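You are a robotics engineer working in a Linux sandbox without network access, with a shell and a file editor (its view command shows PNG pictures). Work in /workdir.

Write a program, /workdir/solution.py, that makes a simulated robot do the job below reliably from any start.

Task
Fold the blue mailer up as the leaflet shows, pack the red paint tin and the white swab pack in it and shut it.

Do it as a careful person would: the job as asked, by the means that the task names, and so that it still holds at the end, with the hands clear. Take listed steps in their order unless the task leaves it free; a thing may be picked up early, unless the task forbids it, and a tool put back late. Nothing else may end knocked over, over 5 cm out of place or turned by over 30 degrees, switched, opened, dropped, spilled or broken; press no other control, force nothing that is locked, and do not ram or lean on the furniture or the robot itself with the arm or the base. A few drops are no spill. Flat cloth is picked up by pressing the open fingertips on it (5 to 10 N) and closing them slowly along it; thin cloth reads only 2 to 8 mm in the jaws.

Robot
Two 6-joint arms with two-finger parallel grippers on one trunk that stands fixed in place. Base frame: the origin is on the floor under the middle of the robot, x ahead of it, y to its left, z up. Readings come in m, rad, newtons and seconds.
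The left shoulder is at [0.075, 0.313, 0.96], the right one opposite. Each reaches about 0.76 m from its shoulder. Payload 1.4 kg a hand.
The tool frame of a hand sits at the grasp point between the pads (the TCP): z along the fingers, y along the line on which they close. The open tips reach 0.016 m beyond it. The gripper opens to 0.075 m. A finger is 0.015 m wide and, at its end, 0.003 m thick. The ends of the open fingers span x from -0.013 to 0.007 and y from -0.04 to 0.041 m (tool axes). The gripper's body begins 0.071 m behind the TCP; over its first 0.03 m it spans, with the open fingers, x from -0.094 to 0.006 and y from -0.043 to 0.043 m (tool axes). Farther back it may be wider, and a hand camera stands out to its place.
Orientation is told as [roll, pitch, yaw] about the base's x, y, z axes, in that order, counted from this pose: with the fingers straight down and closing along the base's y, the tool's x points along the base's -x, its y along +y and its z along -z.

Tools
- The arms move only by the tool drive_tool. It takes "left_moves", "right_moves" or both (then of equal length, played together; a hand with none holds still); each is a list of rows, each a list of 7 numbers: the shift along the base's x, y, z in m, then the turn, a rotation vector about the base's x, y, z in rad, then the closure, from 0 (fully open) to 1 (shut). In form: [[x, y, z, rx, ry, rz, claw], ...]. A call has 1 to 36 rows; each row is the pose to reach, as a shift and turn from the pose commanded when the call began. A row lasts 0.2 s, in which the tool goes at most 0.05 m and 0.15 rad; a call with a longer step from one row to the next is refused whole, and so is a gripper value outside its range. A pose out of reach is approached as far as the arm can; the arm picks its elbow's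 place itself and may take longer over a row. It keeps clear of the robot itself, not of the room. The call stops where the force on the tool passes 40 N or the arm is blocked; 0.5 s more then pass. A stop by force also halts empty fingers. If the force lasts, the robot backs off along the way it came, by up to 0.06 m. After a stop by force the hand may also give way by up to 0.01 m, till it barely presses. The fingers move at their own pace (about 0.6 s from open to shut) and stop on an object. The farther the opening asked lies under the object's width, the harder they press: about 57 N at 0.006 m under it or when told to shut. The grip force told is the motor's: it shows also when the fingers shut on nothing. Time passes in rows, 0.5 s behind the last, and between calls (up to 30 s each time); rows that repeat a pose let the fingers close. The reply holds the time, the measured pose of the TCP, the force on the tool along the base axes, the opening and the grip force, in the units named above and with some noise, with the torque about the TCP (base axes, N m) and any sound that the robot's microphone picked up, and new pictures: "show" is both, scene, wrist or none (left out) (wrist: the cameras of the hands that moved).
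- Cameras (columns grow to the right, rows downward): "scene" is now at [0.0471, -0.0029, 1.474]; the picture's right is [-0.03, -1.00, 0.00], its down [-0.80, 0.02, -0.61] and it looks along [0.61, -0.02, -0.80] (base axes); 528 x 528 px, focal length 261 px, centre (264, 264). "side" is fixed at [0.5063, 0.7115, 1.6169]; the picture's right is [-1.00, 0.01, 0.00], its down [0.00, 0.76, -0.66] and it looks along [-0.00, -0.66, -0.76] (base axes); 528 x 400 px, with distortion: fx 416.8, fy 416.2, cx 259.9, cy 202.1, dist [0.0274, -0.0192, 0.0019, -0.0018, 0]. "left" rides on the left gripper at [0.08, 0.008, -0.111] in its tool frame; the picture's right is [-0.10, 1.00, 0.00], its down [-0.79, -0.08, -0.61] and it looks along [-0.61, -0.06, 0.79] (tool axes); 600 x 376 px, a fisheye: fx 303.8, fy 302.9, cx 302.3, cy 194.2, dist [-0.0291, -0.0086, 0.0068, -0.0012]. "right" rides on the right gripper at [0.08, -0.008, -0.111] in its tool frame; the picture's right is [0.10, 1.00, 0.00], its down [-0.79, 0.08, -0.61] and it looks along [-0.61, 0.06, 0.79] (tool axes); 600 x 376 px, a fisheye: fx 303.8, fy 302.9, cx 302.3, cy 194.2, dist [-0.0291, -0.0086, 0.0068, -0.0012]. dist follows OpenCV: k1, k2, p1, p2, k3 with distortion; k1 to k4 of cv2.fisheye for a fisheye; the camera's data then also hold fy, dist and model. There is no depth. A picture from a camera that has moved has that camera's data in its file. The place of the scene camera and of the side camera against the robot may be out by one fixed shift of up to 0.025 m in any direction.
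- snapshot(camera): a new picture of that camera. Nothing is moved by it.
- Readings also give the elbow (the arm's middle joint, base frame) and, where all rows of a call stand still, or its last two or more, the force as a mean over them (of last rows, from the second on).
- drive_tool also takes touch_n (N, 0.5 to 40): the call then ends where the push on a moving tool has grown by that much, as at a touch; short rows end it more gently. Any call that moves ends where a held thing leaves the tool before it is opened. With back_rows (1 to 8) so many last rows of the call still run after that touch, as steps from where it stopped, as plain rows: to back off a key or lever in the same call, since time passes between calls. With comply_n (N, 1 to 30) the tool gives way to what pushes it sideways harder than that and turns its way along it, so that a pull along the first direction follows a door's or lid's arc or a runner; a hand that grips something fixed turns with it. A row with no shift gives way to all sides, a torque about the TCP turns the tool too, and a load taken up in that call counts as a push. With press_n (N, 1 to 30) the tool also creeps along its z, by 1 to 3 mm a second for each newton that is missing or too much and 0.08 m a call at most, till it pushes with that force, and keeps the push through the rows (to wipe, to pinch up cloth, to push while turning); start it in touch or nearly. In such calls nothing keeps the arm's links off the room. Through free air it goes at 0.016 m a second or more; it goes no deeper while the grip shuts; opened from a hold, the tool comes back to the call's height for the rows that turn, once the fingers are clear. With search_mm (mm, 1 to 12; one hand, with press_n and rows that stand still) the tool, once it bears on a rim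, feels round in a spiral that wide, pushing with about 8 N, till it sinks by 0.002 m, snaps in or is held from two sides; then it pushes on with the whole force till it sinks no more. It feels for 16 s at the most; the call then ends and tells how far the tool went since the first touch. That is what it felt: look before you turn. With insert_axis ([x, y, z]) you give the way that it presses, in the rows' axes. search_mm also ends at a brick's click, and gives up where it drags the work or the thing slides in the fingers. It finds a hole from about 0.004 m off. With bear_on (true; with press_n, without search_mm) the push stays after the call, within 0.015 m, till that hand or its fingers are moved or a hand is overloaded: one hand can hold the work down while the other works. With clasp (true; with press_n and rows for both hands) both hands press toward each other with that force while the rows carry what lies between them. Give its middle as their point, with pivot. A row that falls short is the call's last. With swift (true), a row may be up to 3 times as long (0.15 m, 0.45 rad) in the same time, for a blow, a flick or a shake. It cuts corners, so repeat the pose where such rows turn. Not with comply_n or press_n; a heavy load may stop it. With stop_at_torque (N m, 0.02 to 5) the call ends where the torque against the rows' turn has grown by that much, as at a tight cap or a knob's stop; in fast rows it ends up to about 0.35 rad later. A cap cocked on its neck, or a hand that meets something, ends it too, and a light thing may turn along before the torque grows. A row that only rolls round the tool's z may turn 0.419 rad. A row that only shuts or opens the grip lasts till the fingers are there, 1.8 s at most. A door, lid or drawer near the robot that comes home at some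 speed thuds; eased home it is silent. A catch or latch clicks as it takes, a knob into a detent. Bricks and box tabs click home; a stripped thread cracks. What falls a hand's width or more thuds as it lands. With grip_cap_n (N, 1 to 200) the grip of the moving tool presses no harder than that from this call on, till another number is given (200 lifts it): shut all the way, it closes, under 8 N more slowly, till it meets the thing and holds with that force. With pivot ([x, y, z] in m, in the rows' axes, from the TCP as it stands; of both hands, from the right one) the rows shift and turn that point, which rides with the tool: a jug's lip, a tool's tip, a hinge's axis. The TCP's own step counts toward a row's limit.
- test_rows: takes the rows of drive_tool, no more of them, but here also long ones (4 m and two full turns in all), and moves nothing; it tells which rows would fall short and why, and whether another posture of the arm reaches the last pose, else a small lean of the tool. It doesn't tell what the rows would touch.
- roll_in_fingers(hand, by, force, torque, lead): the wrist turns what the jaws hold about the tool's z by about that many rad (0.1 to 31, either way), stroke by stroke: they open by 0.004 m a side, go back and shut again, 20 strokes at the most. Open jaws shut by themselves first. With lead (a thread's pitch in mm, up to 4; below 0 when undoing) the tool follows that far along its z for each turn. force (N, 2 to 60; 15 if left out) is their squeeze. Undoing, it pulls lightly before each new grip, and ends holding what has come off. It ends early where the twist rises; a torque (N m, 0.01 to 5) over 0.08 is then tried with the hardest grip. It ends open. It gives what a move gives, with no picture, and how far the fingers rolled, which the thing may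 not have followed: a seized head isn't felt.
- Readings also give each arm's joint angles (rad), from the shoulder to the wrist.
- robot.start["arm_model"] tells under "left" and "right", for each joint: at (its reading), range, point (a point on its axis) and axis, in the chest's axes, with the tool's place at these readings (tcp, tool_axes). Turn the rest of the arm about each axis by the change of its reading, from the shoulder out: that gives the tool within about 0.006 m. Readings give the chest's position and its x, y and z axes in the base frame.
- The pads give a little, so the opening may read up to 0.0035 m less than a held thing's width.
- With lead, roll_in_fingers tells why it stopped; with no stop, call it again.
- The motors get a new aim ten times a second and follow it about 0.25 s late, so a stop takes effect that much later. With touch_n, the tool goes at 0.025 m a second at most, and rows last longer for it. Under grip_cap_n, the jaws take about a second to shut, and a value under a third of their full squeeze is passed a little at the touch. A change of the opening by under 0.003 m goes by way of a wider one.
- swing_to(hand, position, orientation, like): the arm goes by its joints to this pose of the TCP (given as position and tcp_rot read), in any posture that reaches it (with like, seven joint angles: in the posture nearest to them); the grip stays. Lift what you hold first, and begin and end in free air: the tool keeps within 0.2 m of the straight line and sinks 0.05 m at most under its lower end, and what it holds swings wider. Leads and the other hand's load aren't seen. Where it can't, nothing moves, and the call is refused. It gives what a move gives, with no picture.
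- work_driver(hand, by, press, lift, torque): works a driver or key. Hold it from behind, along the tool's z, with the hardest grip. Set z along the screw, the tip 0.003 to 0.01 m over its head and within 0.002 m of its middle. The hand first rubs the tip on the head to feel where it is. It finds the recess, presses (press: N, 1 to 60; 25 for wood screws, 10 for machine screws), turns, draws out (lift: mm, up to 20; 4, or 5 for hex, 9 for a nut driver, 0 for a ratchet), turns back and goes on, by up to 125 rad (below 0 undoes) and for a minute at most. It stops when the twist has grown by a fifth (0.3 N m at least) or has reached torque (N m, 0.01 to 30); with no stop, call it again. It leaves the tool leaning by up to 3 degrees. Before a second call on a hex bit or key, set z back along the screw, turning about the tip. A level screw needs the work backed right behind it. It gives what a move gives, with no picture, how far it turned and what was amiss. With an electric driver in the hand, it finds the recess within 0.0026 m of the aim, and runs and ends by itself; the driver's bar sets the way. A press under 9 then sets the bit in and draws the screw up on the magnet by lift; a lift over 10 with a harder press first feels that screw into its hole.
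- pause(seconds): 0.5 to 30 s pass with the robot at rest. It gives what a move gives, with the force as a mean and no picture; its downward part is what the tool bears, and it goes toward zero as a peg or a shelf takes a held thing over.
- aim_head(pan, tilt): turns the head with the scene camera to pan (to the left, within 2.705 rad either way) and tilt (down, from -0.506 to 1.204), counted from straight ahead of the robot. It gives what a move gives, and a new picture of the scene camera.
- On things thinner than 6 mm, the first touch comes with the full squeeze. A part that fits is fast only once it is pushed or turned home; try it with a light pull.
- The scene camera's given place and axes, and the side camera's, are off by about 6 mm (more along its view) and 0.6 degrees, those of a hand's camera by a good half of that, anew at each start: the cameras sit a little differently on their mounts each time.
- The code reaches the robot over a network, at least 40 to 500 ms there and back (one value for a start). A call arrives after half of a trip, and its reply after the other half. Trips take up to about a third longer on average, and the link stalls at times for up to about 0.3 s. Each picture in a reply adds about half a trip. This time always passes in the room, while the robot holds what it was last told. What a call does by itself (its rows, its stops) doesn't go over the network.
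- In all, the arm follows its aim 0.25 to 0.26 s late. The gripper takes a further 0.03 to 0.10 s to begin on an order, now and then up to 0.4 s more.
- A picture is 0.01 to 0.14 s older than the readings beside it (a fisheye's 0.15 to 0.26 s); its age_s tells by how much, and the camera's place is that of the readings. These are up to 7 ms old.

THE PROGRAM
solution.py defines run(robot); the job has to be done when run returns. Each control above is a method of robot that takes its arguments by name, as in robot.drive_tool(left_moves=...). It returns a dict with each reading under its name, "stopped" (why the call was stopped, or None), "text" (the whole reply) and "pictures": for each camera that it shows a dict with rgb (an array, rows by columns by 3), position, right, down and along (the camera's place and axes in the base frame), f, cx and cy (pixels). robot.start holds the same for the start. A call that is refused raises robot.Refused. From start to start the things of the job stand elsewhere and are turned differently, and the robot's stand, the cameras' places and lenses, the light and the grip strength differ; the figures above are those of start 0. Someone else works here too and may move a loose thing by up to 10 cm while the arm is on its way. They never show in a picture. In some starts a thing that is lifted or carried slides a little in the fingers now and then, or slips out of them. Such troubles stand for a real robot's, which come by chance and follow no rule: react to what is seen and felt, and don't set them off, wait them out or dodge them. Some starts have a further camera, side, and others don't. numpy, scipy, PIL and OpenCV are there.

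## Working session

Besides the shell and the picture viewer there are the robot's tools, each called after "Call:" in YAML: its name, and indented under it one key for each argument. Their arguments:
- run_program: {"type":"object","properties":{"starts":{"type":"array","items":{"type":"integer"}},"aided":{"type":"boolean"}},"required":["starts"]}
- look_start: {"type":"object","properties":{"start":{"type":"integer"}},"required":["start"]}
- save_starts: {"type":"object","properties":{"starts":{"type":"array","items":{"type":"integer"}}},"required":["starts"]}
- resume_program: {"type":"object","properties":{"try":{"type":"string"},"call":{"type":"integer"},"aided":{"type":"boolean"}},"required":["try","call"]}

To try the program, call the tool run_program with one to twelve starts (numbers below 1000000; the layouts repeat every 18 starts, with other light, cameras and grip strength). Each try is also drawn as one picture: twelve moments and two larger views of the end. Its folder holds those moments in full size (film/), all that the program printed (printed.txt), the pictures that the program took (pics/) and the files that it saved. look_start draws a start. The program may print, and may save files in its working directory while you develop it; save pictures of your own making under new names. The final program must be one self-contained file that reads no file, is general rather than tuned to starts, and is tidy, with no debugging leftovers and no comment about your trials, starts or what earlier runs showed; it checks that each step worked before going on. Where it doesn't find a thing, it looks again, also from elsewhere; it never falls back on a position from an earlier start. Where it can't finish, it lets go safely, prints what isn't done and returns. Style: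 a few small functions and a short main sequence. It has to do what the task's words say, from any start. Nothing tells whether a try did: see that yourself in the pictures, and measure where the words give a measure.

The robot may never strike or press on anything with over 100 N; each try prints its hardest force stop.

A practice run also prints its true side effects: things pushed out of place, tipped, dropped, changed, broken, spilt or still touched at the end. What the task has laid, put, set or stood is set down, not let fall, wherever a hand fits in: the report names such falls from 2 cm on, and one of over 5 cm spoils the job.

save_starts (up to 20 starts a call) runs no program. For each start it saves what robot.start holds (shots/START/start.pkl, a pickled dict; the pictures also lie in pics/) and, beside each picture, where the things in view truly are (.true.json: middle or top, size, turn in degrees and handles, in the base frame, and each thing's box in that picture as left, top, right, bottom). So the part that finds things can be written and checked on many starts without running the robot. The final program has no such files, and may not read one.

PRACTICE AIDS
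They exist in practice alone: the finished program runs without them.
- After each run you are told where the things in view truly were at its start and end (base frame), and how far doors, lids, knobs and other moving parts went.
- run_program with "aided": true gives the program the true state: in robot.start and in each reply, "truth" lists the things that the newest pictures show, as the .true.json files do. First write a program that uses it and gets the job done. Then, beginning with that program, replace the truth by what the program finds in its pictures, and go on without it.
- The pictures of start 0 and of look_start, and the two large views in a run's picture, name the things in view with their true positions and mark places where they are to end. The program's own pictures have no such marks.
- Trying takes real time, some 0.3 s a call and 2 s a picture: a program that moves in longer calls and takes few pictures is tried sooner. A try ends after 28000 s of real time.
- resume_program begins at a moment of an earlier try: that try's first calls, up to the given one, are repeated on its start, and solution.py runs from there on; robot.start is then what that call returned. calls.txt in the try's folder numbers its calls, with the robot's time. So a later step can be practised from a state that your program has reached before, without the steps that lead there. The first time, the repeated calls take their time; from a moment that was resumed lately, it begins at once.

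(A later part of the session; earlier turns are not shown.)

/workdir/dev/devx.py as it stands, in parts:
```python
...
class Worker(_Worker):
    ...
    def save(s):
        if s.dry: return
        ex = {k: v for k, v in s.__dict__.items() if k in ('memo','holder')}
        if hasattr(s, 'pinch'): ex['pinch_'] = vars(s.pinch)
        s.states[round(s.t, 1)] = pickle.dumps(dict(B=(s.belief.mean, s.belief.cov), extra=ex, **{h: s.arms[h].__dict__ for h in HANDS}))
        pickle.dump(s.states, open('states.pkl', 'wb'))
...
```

Call:
resume_program:
  try: "063_start10"
  call: 260
  aided: true

```text
start 10: the program ran to its end; ended at 630 s after 47 calls; force stops 0; side effects: none; picture: runs/067_start10/film.png
truly, at the start (base frame, m): blue mailer middle [0.344, -0.004, 0.741], turned -76.0 degrees; red paint tin middle [0.382, 0.308, 0.749], turned 156.0 degrees; blue mailer inside top [0.348, -0.003, 0.743], turned -76.0 degrees; white swab pack middle [0.27, -0.332, 0.75], turned -10.0 degrees; blue mailer right wall top middle [0.385, -0.166, 0.741], turned to 0.0 degrees (shut 90.0, open 0.0); blue mailer right inner wall middle [0.394, -0.2, 0.741], turned to 0.0 degrees (shut 90.0, open 0.0); blue mailer right outer wall middle [0.376, -0.131, 0.741], turned to -0.0 degrees (shut 90.0, open 0.0); blue mailer right front ear middle [0.287, -0.144, 0.741], turned to -0.0 degrees (shut 90.0, open 0.0); blue mailer right back ear middle [0.461, -0.1, 0.741], turned to 0.0 degrees (shut 90.0, open 0.0); blue mailer left front ear middle [0.227, 0.091, 0.741], turned to -0.0 degrees (shut 90.0, open 0.0); blue mailer left outer wall middle [0.312, 0.123, 0.741], turned to -0.0 degrees (shut 90.0, open 0.0); blue mailer left wall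 top middle [0.303, 0.157, 0.741], turned to 0.0 degrees (shut 90.0, open 0.0); blue mailer front wall middle [0.256, -0.027, 0.741], turned to 0.0 degrees (shut 90.0, open 0.0); blue mailer left inner wall middle [0.294, 0.192, 0.741], turned to 0.0 degrees (shut 90.0, open 0.0); blue mailer left back ear middle [0.402, 0.135, 0.741], turned to 0.0 degrees (shut 90.0, open 0.0); blue mailer back wall middle [0.433, 0.018, 0.741], turned to -0.0 degrees (shut 90.0, open 0.0)
truly, at the end (base frame, m): blue mailer middle [0.334, -0.006, 0.741], turned -89.0 degrees; red paint tin middle [0.343, 0.001, 0.752], turned 90.0 degrees; blue mailer inside top [0.338, -0.006, 0.743], turned -89.0 degrees; white swab pack middle [0.347, -0.007, 0.772], turned 87.0 degrees; blue mailer right lid wing middle [0.35, -0.091, 0.852], turned to 94.2 degrees (shut 90.0, open 0.0); blue mailer left wall top middle [0.332, 0.089, 0.807], turned to 78.4 degrees (shut 90.0, open 0.0); blue mailer right wall top middle [0.335, -0.101, 0.807], turned to 80.9 degrees (shut 90.0, open 0.0); blue mailer left lid wing middle [0.347, 0.079, 0.853], turned to 93.8 degrees (shut 90.0, open 0.0); blue mailer left front ear middle [0.296, 0.088, 0.775], turned to 89.5 degrees (shut 90.0, open 0.0); blue mailer left outer wall middle [0.332, 0.092, 0.774], turned to 89.7 degrees (shut 90.0, open 0.0); blue mailer left inner wall middle [0.332, 0.085, 0.776], turned to 100.9 degrees (shut 90.0, open 0.0); blue mailer right outer wall middle [0.335, -0.105, 0.774], turned to 89.6 degrees (shut 90.0, open 0.0); blue mailer right inner wall middle [0.335, -0.098, 0.776], turned to 98.4 degrees (shut 90.0, open 0.0); blue mailer right front ear middle [0.299, -0.102, 0.775], turned to 89.5 degrees (shut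 90.0, open 0.0); blue mailer tuck flap middle [0.324, -0.006, 0.922], turned to 53.7 degrees (shut 90.0, open 0.0); blue mailer lid middle [0.371, -0.006, 0.86], turned to 19.2 degrees (shut 90.0, open 0.0)
truly, parts that move: blue mailer right wall top turns from 90 (shut) to 0 (open) degrees: 0 at the start, 0 to 81.1 on the way, 80.9 at the end; blue mailer right inner wall turns from 90 (shut) to 0 (open) degrees: 0 at the start, 0 to 98.4 on the way, 98.4 at the end; blue mailer right outer wall turns from 90 (shut) to 0 (open) degrees: -0 at the start, -0 to 89.6 on the way, 89.6 at the end; blue mailer right front ear turns from 90 (shut) to 0 (open) degrees: -0 at the start, -0 to 89.5 on the way, 89.5 at the end; blue mailer right back ear turns from 90 (shut) to 0 (open) degrees: 0 at the start, 0 to 0 on the way, 0 at the end; blue mailer left front ear turns from 90 (shut) to 0 (open) degrees: -0 at the start, -0 to 89.5 on the way, 89.5 at the end; blue mailer left outer wall turns from 90 (shut) to 0 (open) degrees: -0 at the start, -0 to 89.7 on the way, 89.7 at the end; blue mailer left wall top turns from 90 (shut) to 0 (open) degrees: 0 at the start, 0 to 78.7 on the way, 78.4 at the end
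```

```bash
cd /workdir; tail -n +8 $(ls -d runs/* | tail -1)/out.txt | cut -c1-170; python3 dev/mon.py last 4 0.8 left@-8: right@-7:-1 side@-1
```

```text
t=571.7 L -249,-69,122 e 1,1,2 F -2,-2,0 w75
t=576.4 R 11,45,162 e 3,1,-1 F 2,-5,-1 w75
t=578.5 R 12,14,143 e 4,5,-3 F 2,-5,-4 w75
t=580.3 R 13,7,139 e 5,15,7 F -1,-3,-10 w75
SNAP [0.369, -0.004] -91.0 lid=36 tuck=53
t=582.5 R 14,6,139 e 6,14,7 F -2,-3,-11 w75
SNAP [0.369, -0.004] -91.0 
t=584.6 R 14,5,138 e 6,13,7 F -3,-2,-13 w75
SNAP [0.369, -0.004] -91.0 
t=586.7 R 15,5,138 e 7,13,7 F -4,-3,-14 w75
SNAP [0.369, -0.004] -91.0 tuck=52
t=588.8 R 15,4,137 e 7,12,6 F -3,-4,-17 w75
SNAP [0.369, -0.004] -91.0 lid=38
t=592.0 R 12,-1,132 e 4,28,35 F -3,1,-17 w75
SNAP [0.369, -0.004] -91.0 lid=41
t=594.8 R 10,5,138 e 3,16,10 F -2,2,-1 w75
LOOK ('left', 'right', 'scene') [117, 53, 260] [373.3  -2.6 741.3 -90.1] true [0.367, -0.003, 0.741] -91.0 front=87/84.1 back=87/91.2 lid=39/35.1 tuck=47/53.6 lfe=77/? lb
t=602.1 R 7,-58,124 e 0,6,8 F -1,0,-3 w75
SNAP [0.367, -0.003] -92.0 lid=32 tuck=57
t=606.2 R 1,-18,120 e -7,23,27 F 0,1,-10 w58
SNAP [0.357, 0.005] -96.0 base=10 lid=30 tuck=87
t=609.8 R -5,-14,107 e -12,33,35 F 0,1,-11 w59
SNAP [0.364, 0.007] -98.0 base=20 lid=47 tuck=85
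t=613.7 R 6,6,111 e -1,20,22 F -3,2,-8 w75
SNAP [0.345, 0.01] -100.0 base=0 lid=34 tuck=57
t=617.9 R 6,17,106 e -2,34,38 F -3,3,-18 w75
SNAP [0.345, 0.01] -100.0 lid=28 tuck=71
t=624.5 R 209,1,191 e 4,0,1 F 1,-1,-1 w0
LOOK ('left', 'right', 'scene') [76, 163, 205] [340.3  -6.1 741.  -88.1] true [0.334, -0.006, 0.741] -89.0 front=87/? back=87/? lid=84/19.2 tuck=84/53.7 lfe=77/89.5 lbe=9
SNAP [0.334, -0.006] -89.0 lid=19 tuck=54
```

View /workdir/pics/a.png

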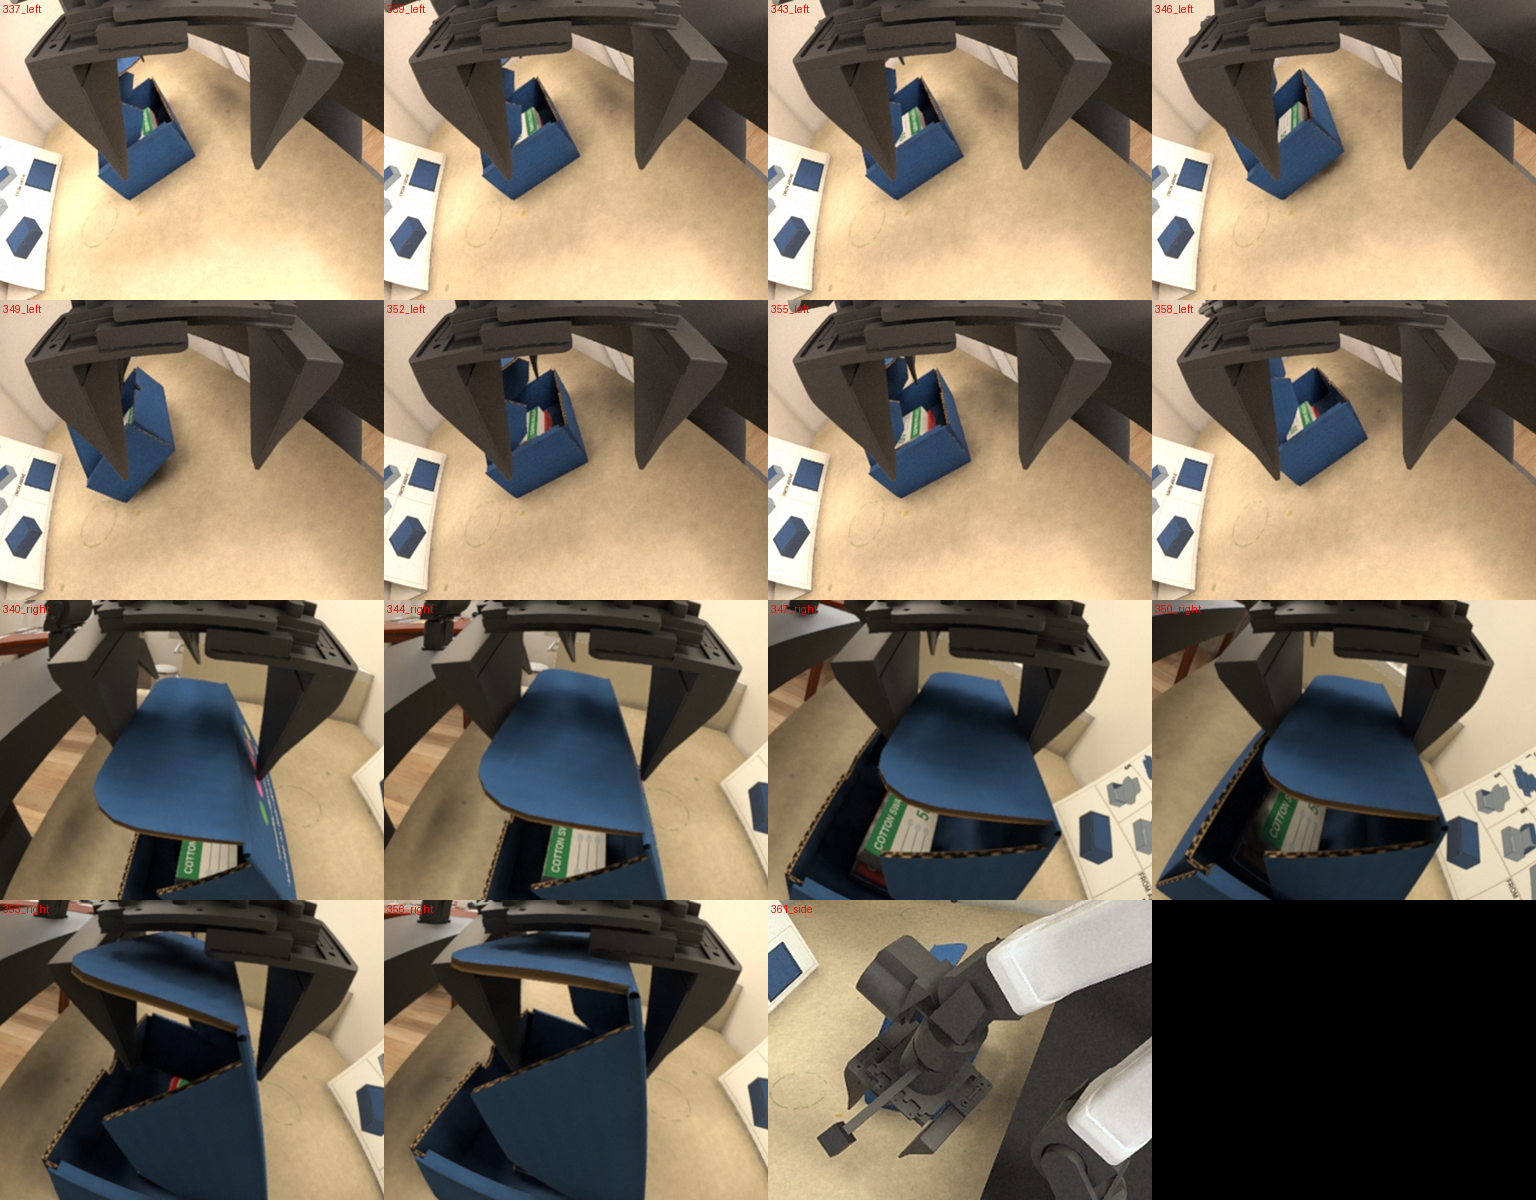

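```bash
cd /workdir; ls runs | tail -2; python3 - <<'E'
from PIL import Image
import glob
d=glob.glob('runs/067*')[0]+'/pics/'
d6=glob.glob('runs/066*')[0]+'/pics/'
d3=glob.glob('runs/063*')[0]+'/pics/'
W=Image.new('RGB',(1590,1060))
def put(f,box,i,rot=True):
    im=Image.open(f); im=im.rotate(180) if rot else im
    W.paste(im.crop(box).resize((530,530),Image.LANCZOS),(530*(i%3),530*(i//3)))
put(d+'337_left.png',(170,60,350,240),0)
put(d+'353_right.png',(100,60,416,376),1)
put(d+'341_scene.png',(215,190,315,290),2,False)
put(d6+'316_side.png',(170,130,310,270),3,False)
put(d3+'313_side.png',(160,130,300,270),4,False)
put(d3+'311_left.png',(140,40,476,376),5)
W.save('pics/a.png')
E
```

```text
066_start10
067_start10
```

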